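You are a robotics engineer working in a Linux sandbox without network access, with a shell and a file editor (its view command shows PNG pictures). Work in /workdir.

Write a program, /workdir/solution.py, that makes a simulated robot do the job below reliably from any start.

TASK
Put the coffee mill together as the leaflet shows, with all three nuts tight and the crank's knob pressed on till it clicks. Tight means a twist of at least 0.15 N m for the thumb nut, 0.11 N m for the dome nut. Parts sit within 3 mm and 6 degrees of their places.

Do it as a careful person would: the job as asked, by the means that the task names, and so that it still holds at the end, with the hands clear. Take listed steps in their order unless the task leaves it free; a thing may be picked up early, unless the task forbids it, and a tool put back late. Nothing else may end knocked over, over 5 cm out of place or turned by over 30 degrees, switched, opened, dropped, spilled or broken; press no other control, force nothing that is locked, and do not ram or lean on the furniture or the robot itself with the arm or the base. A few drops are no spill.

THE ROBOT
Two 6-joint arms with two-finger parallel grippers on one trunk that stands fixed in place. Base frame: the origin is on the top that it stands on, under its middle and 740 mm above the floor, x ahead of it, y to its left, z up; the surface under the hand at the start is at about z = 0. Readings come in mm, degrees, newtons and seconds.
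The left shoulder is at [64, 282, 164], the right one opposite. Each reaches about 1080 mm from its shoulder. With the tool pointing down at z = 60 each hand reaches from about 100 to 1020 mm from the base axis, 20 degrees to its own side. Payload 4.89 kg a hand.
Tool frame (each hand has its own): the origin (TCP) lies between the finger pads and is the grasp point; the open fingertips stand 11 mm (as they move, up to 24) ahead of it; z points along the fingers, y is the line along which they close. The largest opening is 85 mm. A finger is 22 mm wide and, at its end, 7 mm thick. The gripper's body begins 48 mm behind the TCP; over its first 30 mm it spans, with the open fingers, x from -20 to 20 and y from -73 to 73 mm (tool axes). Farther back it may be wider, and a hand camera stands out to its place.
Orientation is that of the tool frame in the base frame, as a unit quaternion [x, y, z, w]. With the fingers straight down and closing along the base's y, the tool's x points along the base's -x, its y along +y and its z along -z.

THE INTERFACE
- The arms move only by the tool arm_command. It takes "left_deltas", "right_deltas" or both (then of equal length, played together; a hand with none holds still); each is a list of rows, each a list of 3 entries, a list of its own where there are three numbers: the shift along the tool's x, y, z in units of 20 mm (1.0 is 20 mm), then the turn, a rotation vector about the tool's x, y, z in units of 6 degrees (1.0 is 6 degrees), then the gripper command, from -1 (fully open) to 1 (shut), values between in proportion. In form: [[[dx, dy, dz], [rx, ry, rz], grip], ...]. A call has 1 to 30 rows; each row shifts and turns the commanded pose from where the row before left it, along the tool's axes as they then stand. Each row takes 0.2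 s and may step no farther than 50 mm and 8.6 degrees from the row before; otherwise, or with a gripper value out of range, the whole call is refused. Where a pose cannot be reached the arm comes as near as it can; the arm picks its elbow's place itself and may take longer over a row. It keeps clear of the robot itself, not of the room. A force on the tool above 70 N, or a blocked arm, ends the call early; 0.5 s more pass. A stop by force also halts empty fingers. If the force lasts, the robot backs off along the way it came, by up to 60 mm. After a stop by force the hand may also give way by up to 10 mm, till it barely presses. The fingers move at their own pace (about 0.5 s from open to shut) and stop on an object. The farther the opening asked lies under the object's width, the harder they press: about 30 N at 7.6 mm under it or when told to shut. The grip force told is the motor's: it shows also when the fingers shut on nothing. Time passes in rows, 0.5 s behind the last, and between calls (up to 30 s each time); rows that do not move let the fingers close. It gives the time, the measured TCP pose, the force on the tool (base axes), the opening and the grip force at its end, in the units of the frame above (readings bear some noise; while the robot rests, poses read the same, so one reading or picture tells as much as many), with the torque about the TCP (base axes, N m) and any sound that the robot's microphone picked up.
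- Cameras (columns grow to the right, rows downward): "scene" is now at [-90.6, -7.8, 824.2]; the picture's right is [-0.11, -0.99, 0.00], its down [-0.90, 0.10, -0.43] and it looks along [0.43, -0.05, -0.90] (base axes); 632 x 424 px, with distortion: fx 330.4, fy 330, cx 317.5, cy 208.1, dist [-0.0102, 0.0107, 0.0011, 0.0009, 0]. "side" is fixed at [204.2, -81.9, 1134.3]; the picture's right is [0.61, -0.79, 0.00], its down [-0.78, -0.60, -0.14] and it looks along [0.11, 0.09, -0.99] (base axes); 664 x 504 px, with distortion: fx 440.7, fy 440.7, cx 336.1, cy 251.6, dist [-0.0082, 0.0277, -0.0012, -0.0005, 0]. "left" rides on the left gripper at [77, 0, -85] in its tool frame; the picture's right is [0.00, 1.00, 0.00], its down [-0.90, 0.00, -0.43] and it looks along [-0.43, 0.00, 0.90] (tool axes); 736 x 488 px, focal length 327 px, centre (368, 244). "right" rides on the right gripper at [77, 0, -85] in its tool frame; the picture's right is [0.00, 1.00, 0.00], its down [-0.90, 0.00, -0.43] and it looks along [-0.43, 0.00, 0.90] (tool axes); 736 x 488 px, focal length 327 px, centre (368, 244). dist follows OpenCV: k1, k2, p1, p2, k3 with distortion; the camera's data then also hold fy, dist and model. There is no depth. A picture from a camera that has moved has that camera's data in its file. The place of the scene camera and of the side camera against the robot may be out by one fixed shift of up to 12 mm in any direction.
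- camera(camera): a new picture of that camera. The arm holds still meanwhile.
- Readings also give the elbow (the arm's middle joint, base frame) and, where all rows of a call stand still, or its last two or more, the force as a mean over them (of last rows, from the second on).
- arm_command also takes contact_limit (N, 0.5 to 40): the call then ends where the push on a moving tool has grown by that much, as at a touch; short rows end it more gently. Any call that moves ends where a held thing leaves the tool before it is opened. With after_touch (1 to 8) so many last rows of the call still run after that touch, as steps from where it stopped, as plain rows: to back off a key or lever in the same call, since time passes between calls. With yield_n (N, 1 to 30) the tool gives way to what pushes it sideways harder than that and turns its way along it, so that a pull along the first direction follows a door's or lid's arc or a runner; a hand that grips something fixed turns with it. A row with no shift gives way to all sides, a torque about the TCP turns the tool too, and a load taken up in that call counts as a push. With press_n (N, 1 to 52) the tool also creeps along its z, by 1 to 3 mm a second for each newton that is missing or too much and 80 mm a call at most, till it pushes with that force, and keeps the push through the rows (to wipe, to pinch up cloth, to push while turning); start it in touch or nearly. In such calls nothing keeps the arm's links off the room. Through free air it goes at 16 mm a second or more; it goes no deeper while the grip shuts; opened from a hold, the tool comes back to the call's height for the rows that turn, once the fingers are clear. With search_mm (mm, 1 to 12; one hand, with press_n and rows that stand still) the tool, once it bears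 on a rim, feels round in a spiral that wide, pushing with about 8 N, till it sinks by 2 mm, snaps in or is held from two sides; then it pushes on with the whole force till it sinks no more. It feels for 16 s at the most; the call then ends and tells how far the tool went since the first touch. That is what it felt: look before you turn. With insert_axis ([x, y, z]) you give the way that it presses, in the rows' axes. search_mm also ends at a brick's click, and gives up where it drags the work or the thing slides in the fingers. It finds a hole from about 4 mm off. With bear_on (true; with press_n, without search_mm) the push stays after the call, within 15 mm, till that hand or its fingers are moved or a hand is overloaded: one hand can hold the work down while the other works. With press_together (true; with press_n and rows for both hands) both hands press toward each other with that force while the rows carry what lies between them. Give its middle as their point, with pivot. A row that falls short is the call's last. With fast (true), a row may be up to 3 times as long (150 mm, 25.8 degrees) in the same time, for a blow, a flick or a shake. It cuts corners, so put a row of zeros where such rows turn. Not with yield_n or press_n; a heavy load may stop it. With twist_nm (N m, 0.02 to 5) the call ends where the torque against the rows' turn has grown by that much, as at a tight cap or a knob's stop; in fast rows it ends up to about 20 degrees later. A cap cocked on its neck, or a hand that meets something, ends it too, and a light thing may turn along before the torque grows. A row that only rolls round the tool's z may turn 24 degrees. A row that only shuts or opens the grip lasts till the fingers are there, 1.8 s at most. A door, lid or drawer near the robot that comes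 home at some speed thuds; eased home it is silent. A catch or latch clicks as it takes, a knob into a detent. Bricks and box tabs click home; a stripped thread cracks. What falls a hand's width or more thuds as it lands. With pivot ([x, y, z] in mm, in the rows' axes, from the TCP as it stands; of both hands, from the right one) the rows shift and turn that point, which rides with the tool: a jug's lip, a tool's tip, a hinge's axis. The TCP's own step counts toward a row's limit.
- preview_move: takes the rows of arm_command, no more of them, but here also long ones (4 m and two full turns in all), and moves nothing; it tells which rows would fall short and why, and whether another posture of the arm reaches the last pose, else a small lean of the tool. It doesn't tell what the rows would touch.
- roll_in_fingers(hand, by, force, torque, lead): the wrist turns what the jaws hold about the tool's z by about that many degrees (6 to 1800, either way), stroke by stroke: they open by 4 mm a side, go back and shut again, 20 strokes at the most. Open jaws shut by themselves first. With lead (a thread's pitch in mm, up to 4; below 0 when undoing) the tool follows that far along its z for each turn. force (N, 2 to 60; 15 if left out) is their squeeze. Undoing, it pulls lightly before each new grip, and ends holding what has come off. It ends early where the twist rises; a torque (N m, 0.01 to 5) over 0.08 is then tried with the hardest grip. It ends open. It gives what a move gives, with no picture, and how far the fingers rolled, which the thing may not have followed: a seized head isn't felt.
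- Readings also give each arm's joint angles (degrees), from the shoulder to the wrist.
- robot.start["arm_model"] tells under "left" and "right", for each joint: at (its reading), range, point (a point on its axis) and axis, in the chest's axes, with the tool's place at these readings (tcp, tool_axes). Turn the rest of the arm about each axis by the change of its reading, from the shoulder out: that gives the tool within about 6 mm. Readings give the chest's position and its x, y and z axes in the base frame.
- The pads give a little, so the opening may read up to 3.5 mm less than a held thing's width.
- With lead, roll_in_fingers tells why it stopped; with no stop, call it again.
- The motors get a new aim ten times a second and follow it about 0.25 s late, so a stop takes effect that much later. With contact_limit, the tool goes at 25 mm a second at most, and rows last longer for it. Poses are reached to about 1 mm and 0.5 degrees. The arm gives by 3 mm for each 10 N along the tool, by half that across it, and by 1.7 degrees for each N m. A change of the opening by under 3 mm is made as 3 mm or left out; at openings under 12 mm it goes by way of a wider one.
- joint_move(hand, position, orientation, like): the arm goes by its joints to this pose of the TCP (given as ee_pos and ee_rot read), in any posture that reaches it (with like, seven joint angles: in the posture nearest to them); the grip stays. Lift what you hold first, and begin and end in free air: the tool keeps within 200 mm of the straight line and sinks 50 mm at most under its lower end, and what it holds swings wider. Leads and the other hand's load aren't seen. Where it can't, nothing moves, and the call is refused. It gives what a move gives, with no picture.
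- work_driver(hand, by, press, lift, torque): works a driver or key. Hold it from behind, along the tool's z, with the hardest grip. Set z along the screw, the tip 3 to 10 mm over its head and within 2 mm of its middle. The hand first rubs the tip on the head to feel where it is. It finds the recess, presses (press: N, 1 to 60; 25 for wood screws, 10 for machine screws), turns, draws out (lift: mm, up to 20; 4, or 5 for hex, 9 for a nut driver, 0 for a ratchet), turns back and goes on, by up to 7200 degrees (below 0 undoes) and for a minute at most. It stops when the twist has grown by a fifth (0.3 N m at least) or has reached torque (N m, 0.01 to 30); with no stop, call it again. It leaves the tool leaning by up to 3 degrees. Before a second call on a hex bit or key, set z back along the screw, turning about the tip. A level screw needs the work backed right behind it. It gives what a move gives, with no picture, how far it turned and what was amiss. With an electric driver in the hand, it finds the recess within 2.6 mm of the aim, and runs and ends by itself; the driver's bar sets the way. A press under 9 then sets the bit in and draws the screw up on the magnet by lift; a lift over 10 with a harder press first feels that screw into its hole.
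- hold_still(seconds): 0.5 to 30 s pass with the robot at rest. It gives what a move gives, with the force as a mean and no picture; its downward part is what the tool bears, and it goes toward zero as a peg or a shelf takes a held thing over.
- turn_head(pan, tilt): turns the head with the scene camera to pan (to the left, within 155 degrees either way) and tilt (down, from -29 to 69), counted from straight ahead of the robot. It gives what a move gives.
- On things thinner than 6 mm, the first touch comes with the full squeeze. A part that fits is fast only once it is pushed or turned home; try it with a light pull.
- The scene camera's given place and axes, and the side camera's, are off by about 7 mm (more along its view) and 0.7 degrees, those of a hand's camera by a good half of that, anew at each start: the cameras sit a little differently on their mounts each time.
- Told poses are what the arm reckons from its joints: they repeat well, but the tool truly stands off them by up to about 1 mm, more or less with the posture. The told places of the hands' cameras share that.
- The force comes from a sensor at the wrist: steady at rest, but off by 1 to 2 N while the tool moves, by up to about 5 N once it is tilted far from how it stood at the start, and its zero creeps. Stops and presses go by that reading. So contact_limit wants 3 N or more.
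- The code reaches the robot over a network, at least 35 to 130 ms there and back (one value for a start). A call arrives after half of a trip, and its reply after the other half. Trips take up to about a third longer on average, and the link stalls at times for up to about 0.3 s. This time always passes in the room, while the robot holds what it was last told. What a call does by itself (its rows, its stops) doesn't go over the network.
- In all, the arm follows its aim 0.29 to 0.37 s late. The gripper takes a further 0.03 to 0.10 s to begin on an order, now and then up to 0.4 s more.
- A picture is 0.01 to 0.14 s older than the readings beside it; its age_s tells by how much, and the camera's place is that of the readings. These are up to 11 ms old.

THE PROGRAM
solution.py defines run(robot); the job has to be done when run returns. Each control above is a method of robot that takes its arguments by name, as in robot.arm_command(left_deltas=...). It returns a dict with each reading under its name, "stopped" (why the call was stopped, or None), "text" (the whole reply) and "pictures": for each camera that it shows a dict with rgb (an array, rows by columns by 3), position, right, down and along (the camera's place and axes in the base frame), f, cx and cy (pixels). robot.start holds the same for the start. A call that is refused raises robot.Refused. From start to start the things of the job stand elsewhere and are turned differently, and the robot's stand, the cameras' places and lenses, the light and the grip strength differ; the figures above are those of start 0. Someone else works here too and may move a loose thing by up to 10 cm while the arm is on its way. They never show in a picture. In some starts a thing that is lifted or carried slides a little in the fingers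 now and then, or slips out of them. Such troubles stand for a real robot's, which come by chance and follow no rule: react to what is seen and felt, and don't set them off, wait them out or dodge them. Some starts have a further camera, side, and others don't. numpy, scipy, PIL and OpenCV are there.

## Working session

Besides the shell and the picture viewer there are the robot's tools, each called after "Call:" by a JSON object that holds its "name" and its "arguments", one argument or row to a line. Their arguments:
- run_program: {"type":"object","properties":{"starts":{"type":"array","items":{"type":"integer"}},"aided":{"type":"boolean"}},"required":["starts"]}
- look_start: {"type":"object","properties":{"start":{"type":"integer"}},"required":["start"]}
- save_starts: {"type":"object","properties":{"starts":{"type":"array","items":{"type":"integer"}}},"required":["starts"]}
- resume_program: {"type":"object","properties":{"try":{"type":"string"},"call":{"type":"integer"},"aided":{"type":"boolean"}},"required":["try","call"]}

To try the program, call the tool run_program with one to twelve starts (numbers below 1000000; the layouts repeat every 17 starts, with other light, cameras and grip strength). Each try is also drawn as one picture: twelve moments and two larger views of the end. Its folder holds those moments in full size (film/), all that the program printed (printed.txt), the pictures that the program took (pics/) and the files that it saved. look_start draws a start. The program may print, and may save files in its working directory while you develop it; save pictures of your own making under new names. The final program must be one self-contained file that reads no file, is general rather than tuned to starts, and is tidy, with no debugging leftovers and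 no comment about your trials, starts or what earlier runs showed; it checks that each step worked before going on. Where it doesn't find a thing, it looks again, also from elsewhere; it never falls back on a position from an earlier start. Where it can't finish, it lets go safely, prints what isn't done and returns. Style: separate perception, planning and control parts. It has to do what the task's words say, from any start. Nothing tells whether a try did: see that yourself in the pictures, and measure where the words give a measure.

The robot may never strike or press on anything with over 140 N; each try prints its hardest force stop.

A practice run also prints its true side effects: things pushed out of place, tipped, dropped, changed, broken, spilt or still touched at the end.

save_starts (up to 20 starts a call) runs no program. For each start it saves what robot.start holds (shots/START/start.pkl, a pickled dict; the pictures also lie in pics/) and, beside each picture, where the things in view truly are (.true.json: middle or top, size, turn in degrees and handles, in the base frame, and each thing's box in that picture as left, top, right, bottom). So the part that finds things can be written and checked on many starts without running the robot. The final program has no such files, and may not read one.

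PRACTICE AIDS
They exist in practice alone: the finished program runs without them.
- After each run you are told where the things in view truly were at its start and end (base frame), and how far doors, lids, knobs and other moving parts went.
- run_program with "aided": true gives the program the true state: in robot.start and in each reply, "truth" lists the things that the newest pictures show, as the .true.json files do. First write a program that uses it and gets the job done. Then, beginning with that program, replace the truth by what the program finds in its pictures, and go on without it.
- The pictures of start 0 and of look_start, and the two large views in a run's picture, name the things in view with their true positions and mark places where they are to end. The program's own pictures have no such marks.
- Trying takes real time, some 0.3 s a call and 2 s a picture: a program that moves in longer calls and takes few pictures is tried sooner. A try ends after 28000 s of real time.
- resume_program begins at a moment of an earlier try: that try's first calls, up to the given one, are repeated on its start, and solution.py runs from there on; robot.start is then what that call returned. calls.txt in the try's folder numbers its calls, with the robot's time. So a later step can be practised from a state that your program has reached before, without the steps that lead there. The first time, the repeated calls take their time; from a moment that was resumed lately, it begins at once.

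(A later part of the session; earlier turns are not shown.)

```bash
cd /workdir && cat src/30_vision.py src/35_search.py
```

```text
# =============================================================================
# Perception
# =============================================================================

def sample(image, pixels):
    """Bilinear look-up at an array (rows, columns, 2) of pixel places; zero outside the image."""
    pixels = np.asarray(pixels, np.float32)
    return cv2.remap(image, pixels[..., 0], pixels[..., 1], cv2.INTER_LINEAR)


def edge_field(tones, floor):
    """Two channels: cosine and sine of twice the edge normal's angle, fading out where contrast is under `floor`."""
    across, down = (cv2.Sobel(tones, -1, *order, ksize=3) / 8 for order in ((1, 0), (0, 1)))
    xx, yy, xy = (across ** 2).sum(-1), (down ** 2).sum(-1), (across * down).sum(-1)
    return np.dstack([xx - yy, 2 * xy]) / (xx + yy + floor ** 2)[..., None]


def doubled(normals):
    return np.stack([normals[..., 0] ** 2 - normals[..., 1] ** 2, 2 * normals[..., 0] * normals[..., 1]], -1)


class Mount:
    """How far a hand camera sits off its told place: a shift and a turn in its own axes."""
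    SPREAD = np.array([4.0, 4.0, 5.0, 0.3, 0.3, 0.3])

    def __init__(self):
        self.error = np.zeros(6)


class Picture:
    """A hand camera's picture, with where the hand stood; `limbs` are the parts of the robot that it may show."""

    def __init__(self, data, mount, gap, limbs=None):
        self.rgb, self.mount, self.gap, self.limbs = np.asarray(data["rgb"], np.uint8), mount, gap, limbs
        self.focal, self.centre = data["f"], np.array([data["cx"], data["cy"]]) - 0.5
        told = shift(*data["position"])
        told[:3, :3] = Rotation.from_matrix(np.transpose([data["right"], data["down"], data["along"]])).as_matrix()
        self.tool = told @ inverse(Gripper.CAMERA)
        self.size = np.array(self.rgb.shape[1::-1])
        self.fingers = [Block(block.low - 0.6, block.high + 0.6) for block in Gripper.fingers(gap)]

    @property
    def pose(self):
        return self.tool @ Gripper.CAMERA @ twist(self.mount.error)

    def tones(self):
        """Smoothed logarithmic colours, so that an edge counts alike in light and in shade."""
        return np.log(cv2.GaussianBlur(self.rgb.astype(np.float32), (0, 0), 0.8) + 30)

    def field(self):
        return edge_field(self.tones, 0.022)

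    def clear(self):
        """1 where the picture is not covered by the robot."""
        mask = np.ones(self.rgb.shape[:2], np.uint8)
        if self.limbs:
            coarse = np.moveaxis(np.mgrid[2:self.size[0]:4, 2:self.size[1]:4], 0, -1).transpose(1, 0, 2)
            rays = np.dstack([coarse - self.centre, np.full(coarse.shape[:2], self.focal)])
            mask -= cv2.resize(self.limbs.hides(apply(self.pose, rays), self.pose[:3, 3]).astype(np.uint8), self.size)
        to_camera = inverse(Gripper.CAMERA @ twist(self.mount.error))
        for block in self.fingers:
            corners = self.project(apply(to_camera, list(itertools.product(*zip(block.low, block.high)))))
            cv2.fillConvexPoly(mask, cv2.convexHull(np.round(corners).astype(np.int32)), 0)
        mask[[0, -1]], mask[:, [0, -1]] = 0, 0
        return cv2.erode(mask, np.ones((7, 7), np.uint8)).astype(np.float32)

    def project(self, points):
        """Pixels of points given in the camera's frame."""
        return points[..., :2] / np.maximum(points[..., 2:], 1.0) * self.focal + self.centre

    def pixels(self, points):
        return self.project(apply(inverse(self.pose), points))

    def laid(self, image, chart, height):
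        """An image of this picture's size, as it falls on a level plane over the chart."""
        plane = inverse(self.pose)[:3] @ shift(*chart.corner, height) @ np.diag([chart.cell] * 3 + [1])[:, [1, 0, 3]]
        lens = np.array([[self.focal, 0, self.centre[0]], [0, self.focal, self.centre[1]], [0, 0, 1]])
        return cv2.warpPerspective(image, lens @ plane, chart.shape[::-1], flags=cv2.INTER_LINEAR | cv2.WARP_INVERSE_MAP)

    def normals(self, points, tangents):
        along = unit(self.project(points + 0.2 * tangents) - self.project(points))
        return np.stack([-along[..., 1], along[..., 0]], -1)

    def nearest_edges(self, pixels, normals, reach):
        """For each pixel, the offset along its normal to the likeliest edge, and that edge's weight."""
        offsets = np.arange(-reach - 1, reach + 1.01, 0.5)
        line = pixels[:, None] + offsets[:, None] * normals[:, None]
        profile = sum(sample(self.tones, line + k * normals[:, None, ::-1] * [1, -1]) for k in (-1.2, 0, 1.2)) / 3
        slope = np.linalg.norm(profile[:, 2:] - profile[:, :-2], axis=2)
        peaks = (slope[:, 1:-1] >= slope[:, 2:]) & (slope[:, 1:-1] >= slope[:, :-2])
        merit = peaks * np.sqrt(slope[:, 1:-1]) * np.exp(-(offsets[2:-2] / reach) ** 2)
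        rows, best = np.arange(len(pixels)), merit.argmax(axis=1)
        before, top, after = (slope[rows, best + k] for k in range(3))
        fine = np.clip(0.5 * (before - after) / np.minimum(before - 2 * top + after, -1e-6), -1, 1)
        inside = np.all((line[:, [0, -1]] > 2) & (line[:, [0, -1]] < self.size - 3), axis=(1, 2))
        return offsets[best + 2] + 0.5 * fine, inside * (merit.max(axis=1) > 0) * top ** 2 / (top ** 2 + 0.04 ** 2)


class Sighting:
    """The edges of a solid that a picture should show, less those behind the fingers or behind `others`."""

    def __init__(self, picture, solid, pose, others=(), fingers=True):
        self.picture = picture
        camera = picture.pose
        points, tangents = solid.edges(apply(inverse(pose), camera[:3, 3]))
        world = apply(pose, points)
        ahead = apply(inverse(camera), world)
        seen = (ahead[:, 2] > 30) & np.all(np.abs(picture.project(ahead) - picture.centre) < picture.size / 2 - 4, 1)
        limbs = [(picture.limbs, np.eye(4))] if picture.limbs else []
        for other, place in [(block, picture.tool) for block in picture.fingers] * fingers + limbs + list(others):
            if seen.any():
                back = inverse(place)
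                seen[seen] = ~other.hides(apply(back, world[seen]), apply(back, camera[:3, 3]))
        self.points, self.tangents, self.share = points[seen], tangents[seen], seen.mean() if len(seen) else 0.0

    def lay(self, in_camera):
        """Pixels and normals of the edges, for the solid's pose in the camera's frame."""
        points = apply(in_camera, self.points)
        return self.picture.project(points), self.picture.normals(points, self.tangents @ in_camera[:3, :3].T)

    def support(self, in_camera):
        """How well the picture's edges run along the solid's: near 0 by chance, 1 at best."""
        pixels, normals = self.lay(in_camera)
        return float((sample(self.picture.field, pixels[None])[0] * doubled(normals)).sum(-1).mean())


def adjust(terms, values, spread, reaches, centre=0.0):
    """Fits `values` so that model edges lie on picture edges.

    Each term is a sighting and a function from the values to the solid's pose in that camera's frame.
    `spread` is how far each value is expected to lie from `centre`; `reaches` are search widths in pixels.
    """
    values, firmness = np.array(values, float), 1 / np.asarray(spread, float) ** 2
    terms = [term for term in terms if len(term[0].points)]
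    for reach in reaches if terms else ():
        slopes, misses, weights = [], [], []
        for sighting, place in terms:
            pixels, normals = sighting.lay(place(values))
            miss, weight = sighting.picture.nearest_edges(pixels, normals, reach)
            moved = [sighting.picture.project(apply(place(values + step), sighting.points))
                     for step in 0.01 * np.eye(len(values))]
            slopes.append(((np.array(moved) - pixels) * normals).sum(-1).T / 0.01)
            misses.append(miss)
            weights.append(weight)
        slopes, misses, weights = np.vstack(slopes), np.concatenate(misses), np.concatenate(weights)
        step = np.zeros(len(values))
        for tolerance in (0.6, 0.4, 0.3, 0.2, 0.2):
            trust = 2 * weights / (1 + ((slopes @ step - misses) / (tolerance * reach)) ** 2)
            step = np.linalg.solve(slopes.T @ (trust[:, None] * slopes) + np.diag(firmness),
                                   slopes.T @ (trust * misses) - firmness * (values - centre))
        values += step
    return values


class Match:
    """Fits solids that keep their places to one another into pictures.

    `members` are (solid, pose) pairs; they move with `frame`, along and about whose axes each `spread` counts.
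    """

    def __init__(self, members, frame, pictures, others=()):
        self.members = [(solid, inverse(frame) @ pose) for solid, pose in members]
        self.start, self.values, self.pictures, self.others = frame, np.zeros(6), pictures, list(others)

    @property
    def frame(self):
        return self.start @ twist(self.values)

    @property
    def pose(self):
        """Where the first member now is."""
        return self.frame @ self.members[0][1]

    def terms(self):
        placed = [(solid, self.frame @ local) for solid, local in self.members]
        terms = [(Sighting(picture, *placed[k], self.others + placed[:k] + placed[k + 1:]),
                  lambda v, front=inverse(picture.pose) @ self.start, local=local: front @ twist(v) @ local)
                 for picture in self.pictures for k, (_, local) in enumerate(self.members)]
        return [term for term in terms if len(term[0].points)]

    def scan(self, *ranges, blur=1.5):
        """Jumps to the best of all combinations of the six ranges of values."""
        steps = np.array(list(itertools.product(*[np.atleast_1d(values) for values in ranges])), float)
        shifts, turns = steps[:, :3], steps[:, 3:]
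        scores = np.zeros(len(steps))
        for sighting, place in self.terms():
            picture, few = sighting.picture, slice(None, None, 1 + len(sighting.points) // 200)
            field, front = cv2.GaussianBlur(picture.field, (0, 0), blur), inverse(picture.pose) @ self.start
            for spin in np.unique(turns, axis=0):
                rows, in_camera = np.all(turns == spin, axis=1), place(self.values + np.r_[0, 0, 0, spin])
                points = apply(in_camera, sighting.points[few]) + (shifts[rows] @ front[:3, :3].T)[:, None]
                weights = doubled(sighting.lay(in_camera)[1][few]) * (few.step or 1)
                scores[rows] += (sample(field, picture.project(points)) * weights).sum(axis=(1, 2))
        best = steps[np.argmax(scores - 1e-6 * np.abs(steps).sum(axis=1))]
        self.start, self.values = self.start @ twist(self.values + best), np.zeros(6)
        return self

    def refine(self, spread, reaches=(4, 3, 2, 1.5)):
        for stage in (reaches[:2], reaches[2:]):
            self.values = adjust(self.terms(), self.values, np.maximum(spread, 1e-3), stage)
        return self

    def rate(self):
        """Sets `support`, how well the pictures bear the fit out, and how much they show: `share` and `extent`."""
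        terms = self.terms()
        counts = np.array([len(sighting.points) for sighting, _ in terms])
        self.support = counts @ [s.support(place(self.values)) for s, place in terms] / max(counts.sum(), 1)
        self.share, self.extent = max([sighting.share for sighting, _ in terms], default=0.0), counts.sum()
        return self


def square_angle(shaft_pose, pictures, others):
    """How far the square on the shaft is turned about the shaft's axis."""
    angles, span = np.arange(-45, 45, 3.0), np.arange(-1.5, 1.6, 0.3)
    supports = np.zeros(len(angles))
    for picture in pictures:
        matches = [Match([(SQUARE, shaft_pose @ turn("z", angle))], shaft_pose, [picture], others) for angle in angles]
        supports += [match.scan(span, span, 0, 0, 0, 0, blur=0.5).rate().support for match in matches]
    return angles[np.argmax(ndimage.gaussian_filter1d(supports, 1.5, mode="wrap"))]


def pad_terms(pictures):
    return [(Sighting(picture, Pads(picture.gap), picture.tool, fingers=False),
             lambda v: inverse(Gripper.CAMERA @ twist(v[:6]))) for picture in pictures]


def calibrate_on_fingers(pictures):
    """Sets the mount of the camera that took these pictures, all with the hand wide open."""
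    first = pictures[0]
    field = cv2.GaussianBlur(np.mean([edge_field(p.tones, 0.05) for p in pictures], axis=0), (0, 0), 1.2)
    points, tangents = (part[::3] for part in Pads(first.gap).samples)
    back = inverse(Gripper.CAMERA)
    points, tangents = apply(back, points), tangents @ back[:3, :3].T
    weights = doubled(first.normals(points, tangents))
    across = np.array(list(itertools.product(np.arange(-13, 13.1, 0.6), repeat=2)))
    best = (-np.inf, None)
    for depth in np.arange(-15, 15.1, 1.5):
        shifts = np.c_[across, np.full(len(across), depth)]
        scores = (sample(field, first.project(points - shifts[:, None])) * weights).sum(-1).mean(-1)
        best = max(best, (scores.max(), tuple(shifts[scores.argmax()])))
    first.mount.error = adjust(pad_terms(pictures), np.r_[best[1], 0, 0, 0], Mount.SPREAD / len(pictures) ** 0.5,
                               (4, 3, 2, 1.5, 1.5))
    for picture in pictures:
        picture.__dict__.pop("clear", None)



def calibrate_on_solid(pictures, solid, pose, others):
    """Improves the camera's mount from pictures of a solid taken at several turns of the wrist; returns its pose."""
    mount = pictures[0].mount
    values = np.r_[mount.error, np.zeros(6)]
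    for reaches in ((5, 3), (2, 1.5, 1.5)):
        terms = [(Sighting(picture, solid, pose @ twist(values[6:]), others),
                  lambda v, told=picture.tool @ Gripper.CAMERA: inverse(told @ twist(v[:6])) @ pose @ twist(v[6:]))
                 for picture in pictures]
        values = adjust(terms + pad_terms(pictures), values, np.r_[Mount.SPREAD, 5, 5, 2, 0.1, 0.1, 3], reaches)
        mount.error = values[:6]
    return pose @ twist(values[6:])


TALL = 280.0


class Overview:
    """Pictures laid over one another on level planes over a rectangle of the table."""
    RIM = 48

    def __init__(self, pictures, low, high):
        self.pictures, self.chart, self.layers = pictures, Chart(2.0, low, high), {}
        self.wide = Chart(2.0, np.subtract(low, 2 * self.RIM), np.add(high, 2 * self.RIM + 2))

    def layer(self, height):
        """The two channels of the mean edge field at this height."""
        if height not in self.layers:
            masks = [picture.laid(picture.clear, self.wide, height)[..., None] > 0.99 for picture in self.pictures]
            field = sum(edge_field(picture.laid(picture.tones, self.wide, height), 0.06) * mask
                        for picture, mask in zip(self.pictures, masks))
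            self.layers[height] = cv2.split(cv2.GaussianBlur(np.float32(field / (sum(masks) + 0.7)), (0, 0), 0.7))
        return self.layers[height]

    def response(self, points, tangents):
        """For each cell, how well the pictures' edges run along these edges if they are put there."""
        total, (rows, columns) = np.zeros(self.chart.shape, np.float32), self.chart.shape
        weights = doubled(unit(tangents[:, :2]) * [1, -1]) / len(points)
        for (i, j), z, pair in zip(np.round(points[:, :2] / 2).astype(int) + self.RIM, points[:, 2], weights):
            for plane, weight in zip(self.layer(5 * round(z / 5)), pair):
                cv2.scaleAdd(plane[i:i + rows, j:j + columns], weight, total, total)
        return total

    def likely_places(self, kind, rest):
        """Where the part's view from above fits, best first, as a level frame at its middle and its pose."""
        rest = kind.lying(rest)
        points, tangents = kind.solid.edges(apply(inverse(rest), (0, 0, 5000)))
        few = np.random.default_rng(0).permutation(len(points))[:90]
        points, tangents = apply(rest, points[few]), tangents[few] @ rest[:3, :3].T
        step = min(20.0, 230 / np.linalg.norm(points[:, :2], axis=1).max())
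        yaws = np.arange(0, kind.period or 360, step) if kind.shows_turn(rest) else np.zeros(1)
        peaks = []
        for sector in np.array_split(yaws, min(len(yaws), 6)):
            responses = np.array([self.response(apply(turn("z", yaw), points), apply(turn("z", yaw), tangents))
                                  for yaw in sector])
            best = responses.max(axis=0)
            tops = (best == cv2.dilate(best, np.ones((11, 11), np.uint8))) & (best > 0.1)
            peaks += zip(-best[tops], *self.chart.places[tops].T, sector[responses[:, tops].argmax(axis=0)])
        return ((flat_pose(*peak[1:]), flat_pose(*peak[1:]) @ rest) for peak in sorted(peaks))

    def find(self, kind, known, likely_rest, fitted=()):
        """The pose of a part of this kind, with the things `fitted` to it, clear of the `known` ones; else None.

        Places far from the known things count less, since the parts of one kit lie together.
        """
        others = [(thing.kind.solid, thing.pose) for thing in known]
        taken = np.zeros(self.chart.shape, np.uint8)
        for solid, pose in others:
            cells = np.transpose(self.chart.cells(apply(pose, solid.skin[::7]))[::-1])
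            cv2.fillConvexPoly(taken, cv2.convexHull(cells.astype(np.int32)), 1)
        best = (0.0, None)
        for rest in sorted(kind.rests, key=lambda rest: rest is not likely_rest):
            clear = (place for place in self.likely_places(kind, rest)
                     if taken[self.chart.cells(apply(place[1], kind.solid.skin[::50]))].mean() < 0.15)
            alike = (place for place in itertools.islice(clear, 80)
                     if miscolour(kind, place[1], self.pictures, others) < 0.25)
            for count, (frame, pose) in enumerate(alike):
                if count >= (30 if best[0] < (0.6 if rest is likely_rest else 0.4) else 6):
                    break
                score, pose = self.weigh(kind, frame, pose, fitted, others)
                if others:
                    middle = np.mean([place[:2, 3] for _, place in others], axis=0)
                    score -= max(0.0, np.linalg.norm(pose[:2, 3] - middle) - 540) / 300
                if score > 0.33 and score + 0.08 * (rest is likely_rest) > best[0]:
                    best = (score + 0.08 * (rest is likely_rest), pose)
        return best[1]

    def weigh(self, kind, frame, pose, fitted, others):
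        """Fits a part into the pictures near this pose; returns how well edges and colour agree, and the pose."""
        members = [(kind.solid, pose)] + [(solid, pose @ local) for solid, local in fitted]
        turns, span = kind.shows_turn(pose), np.arange(-3, 3.1, 1.0)
        match = Match(members, frame, self.pictures, others)
        match.scan(span, span, 0, 0, 0, 2 * span[::2] if turns else 0).refine((2, 2, 0.1, 0, 0, 2 * turns)).rate()
        return (match.share > 0.5) * match.support - miscolour(kind, match.pose, self.pictures, others), match.pose


def likeliest_lie(kind, place, pictures, others):
    """Tries all ways in which a part can lie near a place; returns the match that explains most of the close-ups."""
    matches, span = [], np.arange(-10, 10.1, 1.0)
    for rest in map(kind.lying, kind.rests):
        turns = kind.shows_turn(rest)
        for yaw in np.arange(0, kind.period or 360, 15) if turns else [0]:
            frame = flat_pose(*place, yaw)
            match = Match([(kind.solid, frame @ rest)], frame, pictures, others)
            matches.append(match.scan(span, span, 0, 0, 0, 0).refine((2, 2, 0.1, 0, 0, 5 * turns)).rate())
    return max(matches, key=lambda match: (match.support - 0.25) * match.extent)


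def miscolour(kind, pose, pictures, others):
    """How little the colour at this pose, taken against the table round it, is that of the kind: 0 to about 1."""
    skin = apply(pose, kind.solid.skin[::len(kind.solid.skin) // 100])
    middle, angles = skin.mean(axis=0), np.linspace(0, 2 * np.pi, 40)
    radius = np.linalg.norm((skin - middle)[:, :2], axis=1).max() + 14
    ring = middle * [1, 1, 0] + radius * np.c_[np.cos(angles), np.sin(angles), 0 * angles]
    points, body = np.vstack([0.85 * skin + 0.15 * middle, ring]), np.arange(len(skin) + len(ring)) < len(skin)
    differences = []
    for picture in pictures:
        pixels, eye = picture.pixels(points), picture.pose[:3, 3]
        seen = sample(picture.clear, pixels[None])[0] > 0.99
        for solid, place in others + [(kind.solid, pose)] if seen.any() else ():
            hidden = solid.hides(apply(inverse(place), points), apply(inverse(place), eye))
            seen &= ~hidden | (body & (place is pose))
        if seen[body].mean() > 0.5 and seen[~body].mean() > 0.2:
            tones = sample(picture.tones, pixels[None])[0]
            differences.append(np.median(tones[seen & body], axis=0) - np.median(tones[seen & ~body], axis=0))
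    if not differences:
        return 1.0
    red, green, blue = np.median(differences, axis=0)
    misses = np.abs(np.subtract((green, red - green, blue - green), kind.tint)) / (0.3, 0.08, 0.07)
    return 0.12 * np.linalg.norm(np.maximum(misses / (1.6 if kind.shiny else 1.0) - 0.7, 0))


def bare_share(pictures, things, chart):
    """For each cell the share of its views that show the table's own colour, and how many views it has."""
    middle = Chart(8.0, (100, -450), (450, 450))
    chromas = [np.log(rgb[..., ::2] / rgb[..., 1:2]) for rgb in
               (cv2.GaussianBlur(picture.rgb.astype(np.float32), (0, 0), 1.2) + 3 for picture in pictures)]
    samples = [p.laid(chroma, middle, 0)[p.laid(p.clear, middle, 0) > 0.99] for p, chroma in zip(pictures, chromas)]
    bare, counted, views = np.zeros((3, *chart.shape), np.float32)
    for picture, chroma in zip(pictures, chromas):
        table = np.median(np.vstack([part for p, part in zip(pictures, samples) if p.mount is picture.mount]), axis=0)
        uncovered = picture.clear.copy()
        for thing in things:
            pixels = np.clip(picture.pixels(apply(thing.pose, thing.kind.solid.skin[::7])), -3000, 3000)
            cv2.fillConvexPoly(uncovered, cv2.convexHull(pixels.astype(np.int32)), 0)
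        valid = picture.laid(cv2.erode(uncovered, np.ones((11, 11), np.uint8)), chart, 0) > 0.99
        alike = np.abs(chroma - table) < (0.11, 0.14)
        bare += valid * picture.laid(np.float32(alike[..., 1] & (alike[..., 0] | (picture.rgb[..., 0] > 245))), chart, 0)
        counted += valid
        views += picture.laid(picture.clear, chart, 0) > 0.99
    return np.where(counted > 0, bare / np.maximum(counted, 1), 1.0), views


def obstacle_heights(pictures, things, chart):
    """How high, cell by cell, whatever is not one of the `things` may reach.

    Broad things ahead are taken for leaflets, whose fronts lean back; the rest to be low near the parts, else tall.
    """
    def square(size):
        return np.ones((int(size / chart.cell) | 1,) * 2, np.uint8)

    share, views = bare_share(pictures, things, chart)
    x, y = np.moveaxis(chart.places, -1, 0)
    covered = cv2.morphologyEx(np.uint8((share < 0.4) | (views == 0) & (x > 250)), cv2.MORPH_OPEN, square(12))
    cores = cv2.morphologyEx(cv2.morphologyEx(covered, cv2.MORPH_CLOSE, square(20)), cv2.MORPH_OPEN, square(90))
    broad = (cores | covered & cv2.dilate(cores, square(60))) & (x > 250)
    front = ndimage.minimum_filter1d(np.where(broad, x, np.inf).min(axis=0), len(square(60)))
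    leaflets = np.clip(4 + 2.7 * (x - front), 0, TALL) * (broad.cumsum(axis=0) > 0)
    sides = [thing.pose[1, 3] for thing in things]
    rest = cv2.dilate(covered * (broad == 0), square(9)) * np.where((y > min(sides) - 150) & (y < max(sides) + 150), 55, TALL)
    return np.maximum(leaflets, rest)


def lintel_contrast(picture, case_pose):
    """How much the colour changes across the line where the top of the case's opening should be."""
    across, heights = np.meshgrid(np.arange(-40, 41, 2.0), np.arange(49, 63.1, 1.0))
    pixels = picture.pixels(apply(case_pose, np.dstack([across, np.full(across.shape, -58.0), heights])))
    tones = sample(picture.tones, pixels)
    return float(np.median(np.linalg.norm(tones[5:] - tones[:-5], axis=2), axis=1).max())
```

```bash
cd /workdir && cat src/40_planning.py src/50_arm.py
```

```text
# =============================================================================
# Planning
# =============================================================================

class Kinematics:
    """Closed-form kinematics of one arm, elbow up and wrist down."""
    UPPER, FORE, OFFSET, WRIST, TOOL = 425.0, 392.0, 134.0, 100.0, 242.0
    LIMITS = np.array([[-165, 165], [-90, 107], [10, 160], [-60, 265], [22, 158], [-170, 170]], float)

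    def __init__(self, start, hand):
        self.side = -1.0 if hand == "left" else 1.0
        self.shoulder = np.add(start["arm_model"][hand]["point"][0], start["chest position"])

    def solve(self, pose):
        """Joint angles for a tool pose, or None where it is out of reach."""
        x_axis, z_axis = pose[:3, 0], pose[:3, 2]
        wrist = pose[:3, 3] - self.TOOL * z_axis - self.shoulder
        radius = np.hypot(wrist[0], wrist[1])
        if radius < self.OFFSET + 40:
            return None
        heading = np.arctan2(wrist[1], wrist[0]) - np.arcsin(self.side * self.OFFSET / radius)
        ahead = np.array([np.cos(heading), np.sin(heading), 0.0])
        across = np.array([-ahead[1], ahead[0], 0.0])
        roll = np.arcsin(np.clip(-self.side * z_axis @ across, -1, 1))
        pitch = np.arctan2(-z_axis @ ahead, -z_axis[2])
        link = np.cos(pitch) * ahead - [0, 0, np.sin(pitch)]
        out, up = (wrist - self.WRIST * link) @ ahead, (wrist - self.WRIST * link)[2]
        bend = (out ** 2 + up ** 2 - self.UPPER ** 2 - self.FORE ** 2) / (2 * self.UPPER * self.FORE)
        if abs(bend) > 1:
            return None
        elbow = np.arccos(bend)
        lift = np.arctan2(out, up) - np.arctan2(self.FORE * np.sin(elbow), self.UPPER + self.FORE * bend)
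        spin = np.arctan2(link @ pose[:3, 1], -link @ x_axis)
        joints = np.degrees([self.side * heading, lift, elbow, lift + elbow - pitch, np.pi / 2 + roll, self.side * spin])
        inside = np.all(joints >= self.LIMITS[:, 0]) and np.all(joints <= self.LIMITS[:, 1])
        return joints if inside else None

    def frames(self, joints):
        """Frames at the shoulder, the elbow, the three joints of the wrist and the tool."""
        base, lift, elbow, nod, roll, spin = joints
        shoulder = shift(*self.shoulder) @ turn("z", self.side * base)
        fore = shoulder @ turn("y", lift) @ shift(z=self.UPPER) @ turn("y", elbow)
        first = fore @ shift(z=self.FORE) @ turn("y", -nod)
        second = first @ shift(y=self.side * self.OFFSET)
        third = second @ shift(x=self.WRIST) @ turn("x", self.side * (90 - roll)) @ turn("y", 180)
        return shoulder, fore, first, second, third, third @ turn("z", self.side * spin) @ shift(z=self.TOOL)

    def links(self, joints):
        """The arm as capsules, one row each: two ends and a radius.  Rows 0 to 2 are base, shoulder and upper arm."""
        frames = self.frames(joints)
        shoulder, elbow, first, second, third = (frame[:3, 3] for frame in frames[:5])
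        out = self.side * frames[0][:3, 1]
        hand = apply(frames[5], [(0, 0, -262), (0, 0, -170), (0, 0, -170), (0, 0, -100), (0, -50, -65), (0, 50, -65),
                                 (0, -47, -40), (0, -47, 3), (0, 47, -40), (0, 47, 3), (-44, 0, -105), (80, 0, -98)])
        ends = np.vstack([shoulder * [1, 1, 0], shoulder, shoulder, shoulder + 150 * out, shoulder + 138 * out,
                          elbow + 138 * out, elbow + 150 * out, elbow, elbow, first, first, second, second, third, hand])
        return np.c_[ends.reshape(-1, 6), [65, 62, 48, 62, 40, 42, 42, 40, 40, 24, 12, 12, 22]]


def capsule_gap(these, those):
    """The narrowest gap between two sets of capsules."""
    points, radii = beads(these)
    offsets, runs = points[:, None] - those[:, :3], those[:, 3:6] - those[:, :3]
    along = np.clip((offsets * runs).sum(-1) / (runs * runs).sum(-1), 0, 1)
    return (np.linalg.norm(offsets - along[..., None] * runs, axis=-1) - radii[:, None] - those[:, 6]).min()


class Room:
    """How high whatever stands on the table reaches, cell by cell; a hand is clear where it stays above that.

    `shunned` are tool poses at which a grasp has failed before.
    """
    CHART = Chart(1.5, (-150, -720), (780, 720))
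    BOOM = np.array([[-5.0, 0, 108, -100, 0, 825, 0]])
    MAST = np.array([[0, 0, 0, 0, 0, 20, 48], [-45, 0, 80, 45, 0, 80, 36], [*BOOM[0, :6], 30]])

    def __init__(self, fixed, things, depth, shunned=()):
        self.heights, self.depth, self.shunned, self.grown = fixed.copy(), depth, shunned, {}
        for thing in things:
            points = apply(thing.pose, thing.kind.solid.skin)
            np.maximum.at(self.heights, self.CHART.cells(points), points[:, 2].astype(np.float32))

    @classmethod
    def round_robot(cls, heights):
        """Guessed heights of what stands about, with the robot's mast put in and room left under its shoulders."""
        x, y = np.moveaxis(cls.CHART.places, -1, 0)
        mast = np.maximum(48 * (np.hypot(x, y) < 52), 108 * ((np.abs(x) < 74) & (np.abs(y) < 29)))
        ceiling = np.where(np.hypot(x - 60, np.abs(y) - 420) < 222, 90, TALL)
        return np.maximum(np.minimum(heights, ceiling), mast).astype(np.float32)

    def sinks(self, points, margin):
        """How deep each point lies in things that are grown sideways by `margin`."""
        if margin not in self.grown:
            size = 2 * int(round(margin / self.CHART.cell)) + 1
            self.grown[margin] = cv2.dilate(self.heights, cv2.getStructuringElement(cv2.MORPH_ELLIPSE, (size, size)))
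        return self.grown[margin][self.CHART.cells(points)] - points[..., 2]

    def crowding(self, tools, gap):
        """For each tool pose a cost that grows as the hand nears something; infinite where it would touch."""
        tools = np.asarray(tools, np.float32)
        points = Gripper.skin(round(gap)) @ tools[:, :3, :3].transpose(0, 2, 1) + tools[:, None, :3, 3]
        cost = sum(np.minimum((self.sinks(points - [0, 0, drop], wide) > 0).sum(axis=1) ** 0.5 / 12, 1.5) * weight
                   for wide, drop, weight in ((8, 0, 1.0), (20, 0, 0.5)))
        for pose in self.shunned:
            misses = np.linalg.norm(tools - pose, axis=1)
            cost += 4.0 * ((misses[:, 3] < 14) & (misses[:, :3].max(axis=1) < 0.6))
        touches = (self.sinks(points, 3).max(axis=1) > -0.6) | (points[..., 0].max(axis=1) > self.depth)
        return np.where(touches, np.inf, cost)


class Reach:
    """Judges the poses of one arm while the other, given by its links, stands still."""

    def __init__(self, kinematics, other, room):
        self.kinematics, self.other, self.room = kinematics, other, room

    def strain(self, joints):
        """A cost that grows as the arm nears the robot, the room or its limits; infinite where it cannot go."""
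        if joints is None:
            return np.inf
        links = self.kinematics.links(joints)
        wrist, radii = beads(links[4:8])
        if (wrist[:, 0] + radii).max() > self.room.depth or self.room.sinks(wrist - [0, 0, 55], 45).max() > 0:
            return np.inf
        shoulder = np.linspace(links[1, :3], links[1, :3] + 1.13 * (links[1, 3:6] - links[1, :3]), 6)
        if self.room.sinks(shoulder - [0, 0, 66], 45).max() > 0:
            return np.inf
        gap = min(capsule_gap(links[2:], self.other) - 8, capsule_gap(links[5:], links[:3]),
                  capsule_gap(links[3:], Room.BOOM) - 5)
        limits = Kinematics.LIMITS
        play = min((joints - limits[:, 0]).min(), (limits[:, 1] - joints).min())
        return np.inf if gap < 24 else max(0.0, 1 - (gap - 24) / 30) * 3 + max(0.0, 1 - play / 12)

    def effort(self, tools):
        """The greatest strain over poses that lie near one another, and the joints at the first."""
        first, worst = self.kinematics.solve(tools[0]), 0.0
        for tool in tools:
            joints = self.kinematics.solve(tool)
            worst = max(worst, self.strain(joints))
            if worst == np.inf or np.abs(joints - first).max() > 90:
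                return np.inf, None
        return worst, first

    def stretch(self, tools):
        """How many of these poses the arm can run through from the first on, and the greatest strain on the way."""
        worst, last = 0.0, self.kinematics.solve(tools[0])
        for count, tool in enumerate(tools):
            joints = self.kinematics.solve(tool)
            if self.strain(joints) == np.inf or np.abs(joints - last).max() > 30:
                return count, worst
            worst, last = max(worst, self.strain(joints)), joints
        return len(tools), worst

    def passable(self, joints, skin):
        """Whether the arm, with the points `skin` riding on its tool, has a wide berth in each of these postures."""
        for posture in joints:
            points = apply(self.kinematics.frames(posture)[5], skin)
            if (self.room.sinks(points, 20).max() > -14 or points[:, 0].max() > self.room.depth
                    or self.strain(posture) == np.inf):
                return False
        return True

    def route(self, start, end, skin):
        """Legs from `start` to `end`: straight up, across by the joints, straight down."""
        side = -self.kinematics.side
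        places = [(x, side * y, 300) for x, y in ((400, 150), (380, 300), (300, 60), (340, 420))]
        inward = [[shift(*(place - pose[:3, 3])) @ pose for pose in (start, end)] for place in places]
        detours = ([[]] + [[pose] for pair in inward for pose in pair] + inward
                   + [[tool_pose(place, yaw)] for place in places for yaw in (0, 90, -90)])
        for detour in detours:
            for height in np.arange(min(start[2, 3], end[2, 3]), 441, 20):
                stops = [raised(pose, max(0, height - pose[2, 3])) for pose in [start] + detour + [end]]
                corners = [self.kinematics.solve(pose) for pose in stops]
                if any(corner is None for corner in corners):
                    continue
                joints = np.vstack([np.linspace(a, b, 2 + int(np.abs(b - a).max() / 3))
                                    for a, b in zip(corners, corners[1:])])
                if self.passable(joints[[0, -1, len(joints) // 2]], skin) and self.passable(joints, skin):
                    return [between(start, stops[0], 48), self.sweep(corners), between(stops[-1], end, 48)]
        return None

    def sweep(self, corners):
        """Tool poses, one row apart, on the way through these postures."""
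        fine = [self.kinematics.frames(joints)[5] for a, b in zip(corners, corners[1:])
                for joints in np.linspace(a, b, 2 + int(np.abs(b - a).max() * 1.5))]
        poses = [fine[0]]
        for pose, following in zip(fine[1:], fine[2:]):
            step = inverse(poses[-1]) @ following
            if np.linalg.norm(step[:3, 3]) > 47 or np.trace(step) - 2 < 2 * np.cos(np.radians(8.2)):
                poses.append(pose)
        return poses[1:] + [fine[-1]]


class Stop:
    """Places to take a part from or to put it, as (pose, cost) pairs, and how the arms can hold it there.

    `way` are shifts in the base frame that the hand has to be able to make from there.
    """

    def __init__(self, places, room, reaches, way=((0, 0, 70),)):
        self.places, self.room, self.reaches = sorted(places, key=lambda place: place[1]), room, reaches
        self.way, self.known = [shift(*step) for step in ((0, 0, 0),) + tuple(way)], {}

    def holds(self, grasp):
        """For each arm that can, the ways to use this grasp here, as (cost, joints, pose of the part)."""
        if grasp not in self.known:
            found = self.known[grasp] = {}
            places = [(pose, cost) for pose, cost in self.places if grasp.suits(pose)][:120]
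            costs = self.room.crowding([pose @ grasp.tool for pose, _ in places], grasp.opening) if places else []
            for cost, k in sorted((a + places[k][1], k) for k, a in enumerate(costs) if a < np.inf):
                for arm, reach in self.reaches.items():
                    if len(found.get(arm, ())) < 24:
                        strain, joints = reach.effort([step @ places[k][0] @ grasp.tool for step in self.way])
                        if strain < np.inf:
                            found.setdefault(arm, []).append((cost + strain, joints, places[k][0]))
        return self.known[grasp]


class Transfer(typing.NamedTuple):
    """A planned pick and place: the arm, its grasp, the part's pose when taken and when set down."""
    cost: float
    arm: object
    grasp: Grasp
    source: np.ndarray
    goal: np.ndarray


def cheapest_transfer(source, target, grasps):
    """The best way from one Stop to another with one of the grasps; None if there is none."""
    best = None
    for grasp in grasps:
        if best is not None and grasp.cost > best.cost - 1.0:
            break
        for arm, picks in source.holds(grasp).items():
            places = target.holds(grasp).get(arm, ())
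            for (first, taking, start), (second, setting, goal) in itertools.product(picks, places):
                travel = np.abs(taking - arm.joints).max() + np.abs(setting - taking).max()
                cost = grasp.cost + first + second + travel / 200 + 0.3 * arm.parked
                if best is None or cost < best.cost:
                    best = Transfer(cost, arm, grasp, start, goal)
    return best


class Errand:
    """Plans the moves of one part while all else stands still.

    `room` holds all else; `spare` also holds the places that are kept free; `near` is where it is wanted.
    """

    def __init__(self, thing, room, spare, reaches, near):
        self.thing, self.kind, self.room, self.spare, self.reaches, self.near = (
            thing, thing.kind, room, spare, reaches, near)
        self.here = self.stop([(thing.pose, 0.0)])

    def stop(self, places, reaches=None):
        return Stop([(pose @ spin, cost) for pose, cost in places for spin in self.kind.spins_in(pose)],
                    self.room, reaches or self.reaches)

    def onward(self, pose, target, grasps):
        """The best transfer to `target` with the part lying in this pose."""
        return cheapest_transfer(self.stop([(pose, 0.0)], target.reaches), target, grasps)

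    def within_reach(self):
        return any(self.here.holds(grasp) for grasp in self.kind.grasps)

    def free_spots(self, rest):
        """Places, best first, where the part can lie in pose `rest` with room all round and in easy reach."""
        solid, spots = self.kind.solid, []
        outline = apply(rest, solid.skin[::len(solid.skin) // 150]) * [1, 1, 0]
        yaws = np.arange(0, self.kind.period or 360, 30) if self.kind.shows_turn(rest) else [0]
        for x, y, yaw in itertools.product(np.arange(230, self.room.depth - 110, 25), np.arange(-450, 451, 25), yaws):
            pose = flat_pose(x, y, yaw) @ shift(*-outline.mean(axis=0))
            points, place = apply(pose, outline), pose[:2, 3]
            if np.hypot(x - 60, abs(y) - 420) > 285 and self.spare.sinks(points, 20).max() <= 0:
                crowded = sum((self.spare.sinks(points, margin) > 0).mean() ** 0.3 for margin in (32, 45))
                travel = np.linalg.norm(place - self.thing.pose[:2, 3]) + np.linalg.norm(place - self.near)
                spots.append((pose @ rest, crowded + travel / 500 + abs(x - 340) / 300, (x, y, yaw)))
        chosen = []
        for pose, cost, (x, y, yaw) in sorted(spots, key=lambda spot: spot[1]):
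            if all(yaw != other[2] or np.hypot(x - other[0], y - other[1]) > 55 for other in chosen):
                chosen.append((x, y, yaw))
                yield pose, cost

    def aside(self):
        """A transfer to any free spot."""
        for rest in self.kind.rests_toward(self.thing.pose):
            plan = cheapest_transfer(self.here, self.stop(itertools.islice(self.free_spots(rest), 60)), self.kind.grasps)
            if plan is not None:
                return plan
        return None

    def relay(self, target, grasps):
        """A transfer to a spot from which the part can go on to `target`, at once or by further spots."""
        for rest in self.kind.rests_toward(self.thing.pose):
            onward = ((pose, cost, self.onward(pose, target, grasps))
                      for pose, cost in itertools.islice(self.free_spots(rest), 150))
            spots = ((pose, cost + 0.7 * plan.cost) for pose, cost, plan in onward if plan is not None)
            target, grasps = self.stop(itertools.islice(spots, 120 // len(self.kind.spins_in(rest)) // 2 + 4)), self.kind.grasps
            plan = cheapest_transfer(self.here, target, grasps)
            if plan is not None:
                return plan
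        return None


def footprint(low, high, step=10.0):
    """Points all over a rectangle on the table."""
    axes = [np.linspace(a, b, 2 + int((b - a) / step)) for a, b in zip(low[:2], high[:2])]
    return np.stack(np.meshgrid(*axes, [0.0]), -1).reshape(-1, 3)


def stands(case, loose, room):
    """Poses for the case with a lane for the drawer before it, best first, each with the parts that are in the way."""
    under = footprint((-66, -66), (66, 66))
    lane = footprint((-56, -205), (56, -66))
    rooms = [Room(np.zeros_like(room.heights), [thing], room.depth) for thing in loose]
    grid = itertools.product(np.arange(260, room.depth - 200, 20), np.arange(-100, 101, 20), np.arange(0, 360, 15))
    poses = np.array([case.footing] + [flat_pose(*place) for place in grid])
    under, lane = (points @ poses[:, :3, :3].transpose(0, 2, 1) + poses[:, None, :3, 3] for points in (under, lane))
    costs = np.hypot(poses[:, 0, 3] - 330, poses[:, 1, 3]) / 200
    costs[1:] += 1.2 + np.abs([wrap(yaw_of(pose) - yaw_of(poses[0])) for pose in poses[1:]]) / 500
    costs[(room.sinks(under, 20).max(axis=1) > 0) | (room.sinks(lane, 20).max(axis=1) > 0)] = np.inf
    blocked = []
    for thing, alone in zip(loose, rooms):
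        covered = alone.sinks(under, 20).max(axis=1) > 0
        covered[0] = False
        in_lane = alone.sinks(lane, 45 if alone.heights.max() > 60 else 14).max(axis=1) > 0
        blocked.append(covered | (in_lane & (thing.kind is not DRAWER)))
    costs += np.sum(blocked, axis=0)
    for k in np.argsort(costs)[:np.isfinite(costs).sum()]:
        yield poses[k], [thing for thing, flags in zip(loose, blocked) if flags[k]]


# =============================================================================
# Control
# =============================================================================

class Arm:
    """One arm: sends its commands and keeps track of where it was told to be."""
    STROKE = 312.0

    def __init__(self, robot, hand):
        self.robot, self.hand = robot, hand
        self.kinematics, self.mount = Kinematics(robot.start, hand), Mount()
        self.berths = [tool_pose((420, -y * self.kinematics.side, 380)) for y in range(320, 461, 35)]
        self.parking, self.sounds = self.berths[0], []
        self.read(robot.start)
        self.aim, self.opening, self.grasp, self.taken = self.pose, 85.0, None, None

    def read(self, reply):
        reading = {key[len(self.hand) + 1:]: value for key, value in reply.items() if key.startswith(self.hand)}
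        self.pose = shift(*reading["ee_pos"])
        self.pose[:3, :3] = Rotation.from_quat(reading["ee_rot"]).as_matrix()
        self.force, self.moment = np.array(reading["contact_force"]), np.array(reading["moment"])
        self.gap, self.joints = reading["finger_gap"], np.delete(reading["joint angles"], 2)
        self.stopped, self.text = reply.get("stopped"), reply.get("text", "")
        self.sounds += [line for line in self.text.splitlines() if line.startswith("heard")]

    @property
    def parked(self):
        return np.linalg.norm(self.aim[:3, 3] - self.parking[:3, 3]) < 10

    @property
    def wound(self):
        """How far the wrist is rolled from its middle, in the sense that tightens a nut."""
        return self.kinematics.side * self.joints[5]

    def heard(self, *words):
        return any(word in sound for word in words for sound in self.sounds)

    def send(self, control, **arguments):
        try:
            self.read(getattr(self.robot, control)(**arguments))
        except self.robot.Refused as refusal:
            self.aim = self.pose
            raise StepFailed(f"the robot refused a command: {refusal}") from refusal

    def play(self, poses, **options):
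        """Runs the tool through these poses; tells whether it got to the last."""
        for first in range(0, len(poses), 30):
            rows = []
            for pose in poses[first:first + 30]:
                step, self.aim = untwist(inverse(self.aim) @ pose).round(6), pose
                rows.append([list(step[:3] / 20), list(step[3:] / 6), float(1 - self.opening / 42.5)])
            self.send("arm_command", **{self.hand + "_deltas": rows}, **options)
            if not (self.stopped or options or self.on_aim(1 + np.abs(rows[-1][:2]).max())):
                self.send("hold_still", seconds=0.7)
            if self.stopped or not self.on_aim(1 + np.abs(rows[-1][:2]).max()):
                self.aim = self.pose
                return False
        return True

    def on_aim(self, slack):
        miss = untwist(inverse(self.aim) @ self.pose)
        return np.linalg.norm(miss[:3]) < 3.5 * slack and np.linalg.norm(miss[3:]) < 2.5 * slack

    def move(self, *poses):
        stops = [self.aim, *poses]
        return self.play([pose for a, b in zip(stops, stops[1:]) for pose in between(a, b)] + stops[-1:])

    def feel(self, *poses, force=5.0, step=5.0):
        """Moves slowly through the poses and stops at a touch; tells whether it got to the last.

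        The tool rests a little off its aim; the same offset is taken out of the new aims.
        """
        lag = np.clip(self.aim[:3, 3] - self.pose[:3, 3], -1.2, 1.2)
        stops = [self.aim] + [shift(*lag) @ pose for pose in poses]
        return self.play([pose for a, b in zip(stops, stops[1:]) for pose in between(a, b, step)], contact_limit=force)

    def press(self, force, poses=None, **options):
        """Pushes straight down, standing still otherwise or going through the poses."""
        axis = [float(value) for value in -self.aim[2, :3]]
        self.play(poses or [self.aim] * 3, press_n=force, insert_axis=axis, **options)
        self.aim = self.pose

    def jaws(self, opening):
        self.opening = float(np.clip(opening, 0, 85))
        self.play([self.aim])

    def spin(self, degrees, opening, first=None, **options):
        """Sets the jaws, goes to the pose `first` if one is given, and rolls the wrist."""
        self.opening, start = opening, self.aim if first is None else first
        angles = np.linspace(0, degrees, 2 + int(abs(degrees) / 23.9))
        return self.play([self.aim] + [start @ turn("z", angle) for angle in angles], **options)

    def roll(self, degrees, **options):
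        self.send("roll_in_fingers", hand=self.hand, by=degrees, **options)
        self.aim, self.opening = self.pose, float(np.clip(self.gap, 0, 85))

    def look(self):
        picture = Picture(self.robot.camera(camera=self.hand)["pictures"][self.hand], self.mount, self.gap)
        self.pose = picture.tool
        return picture
```

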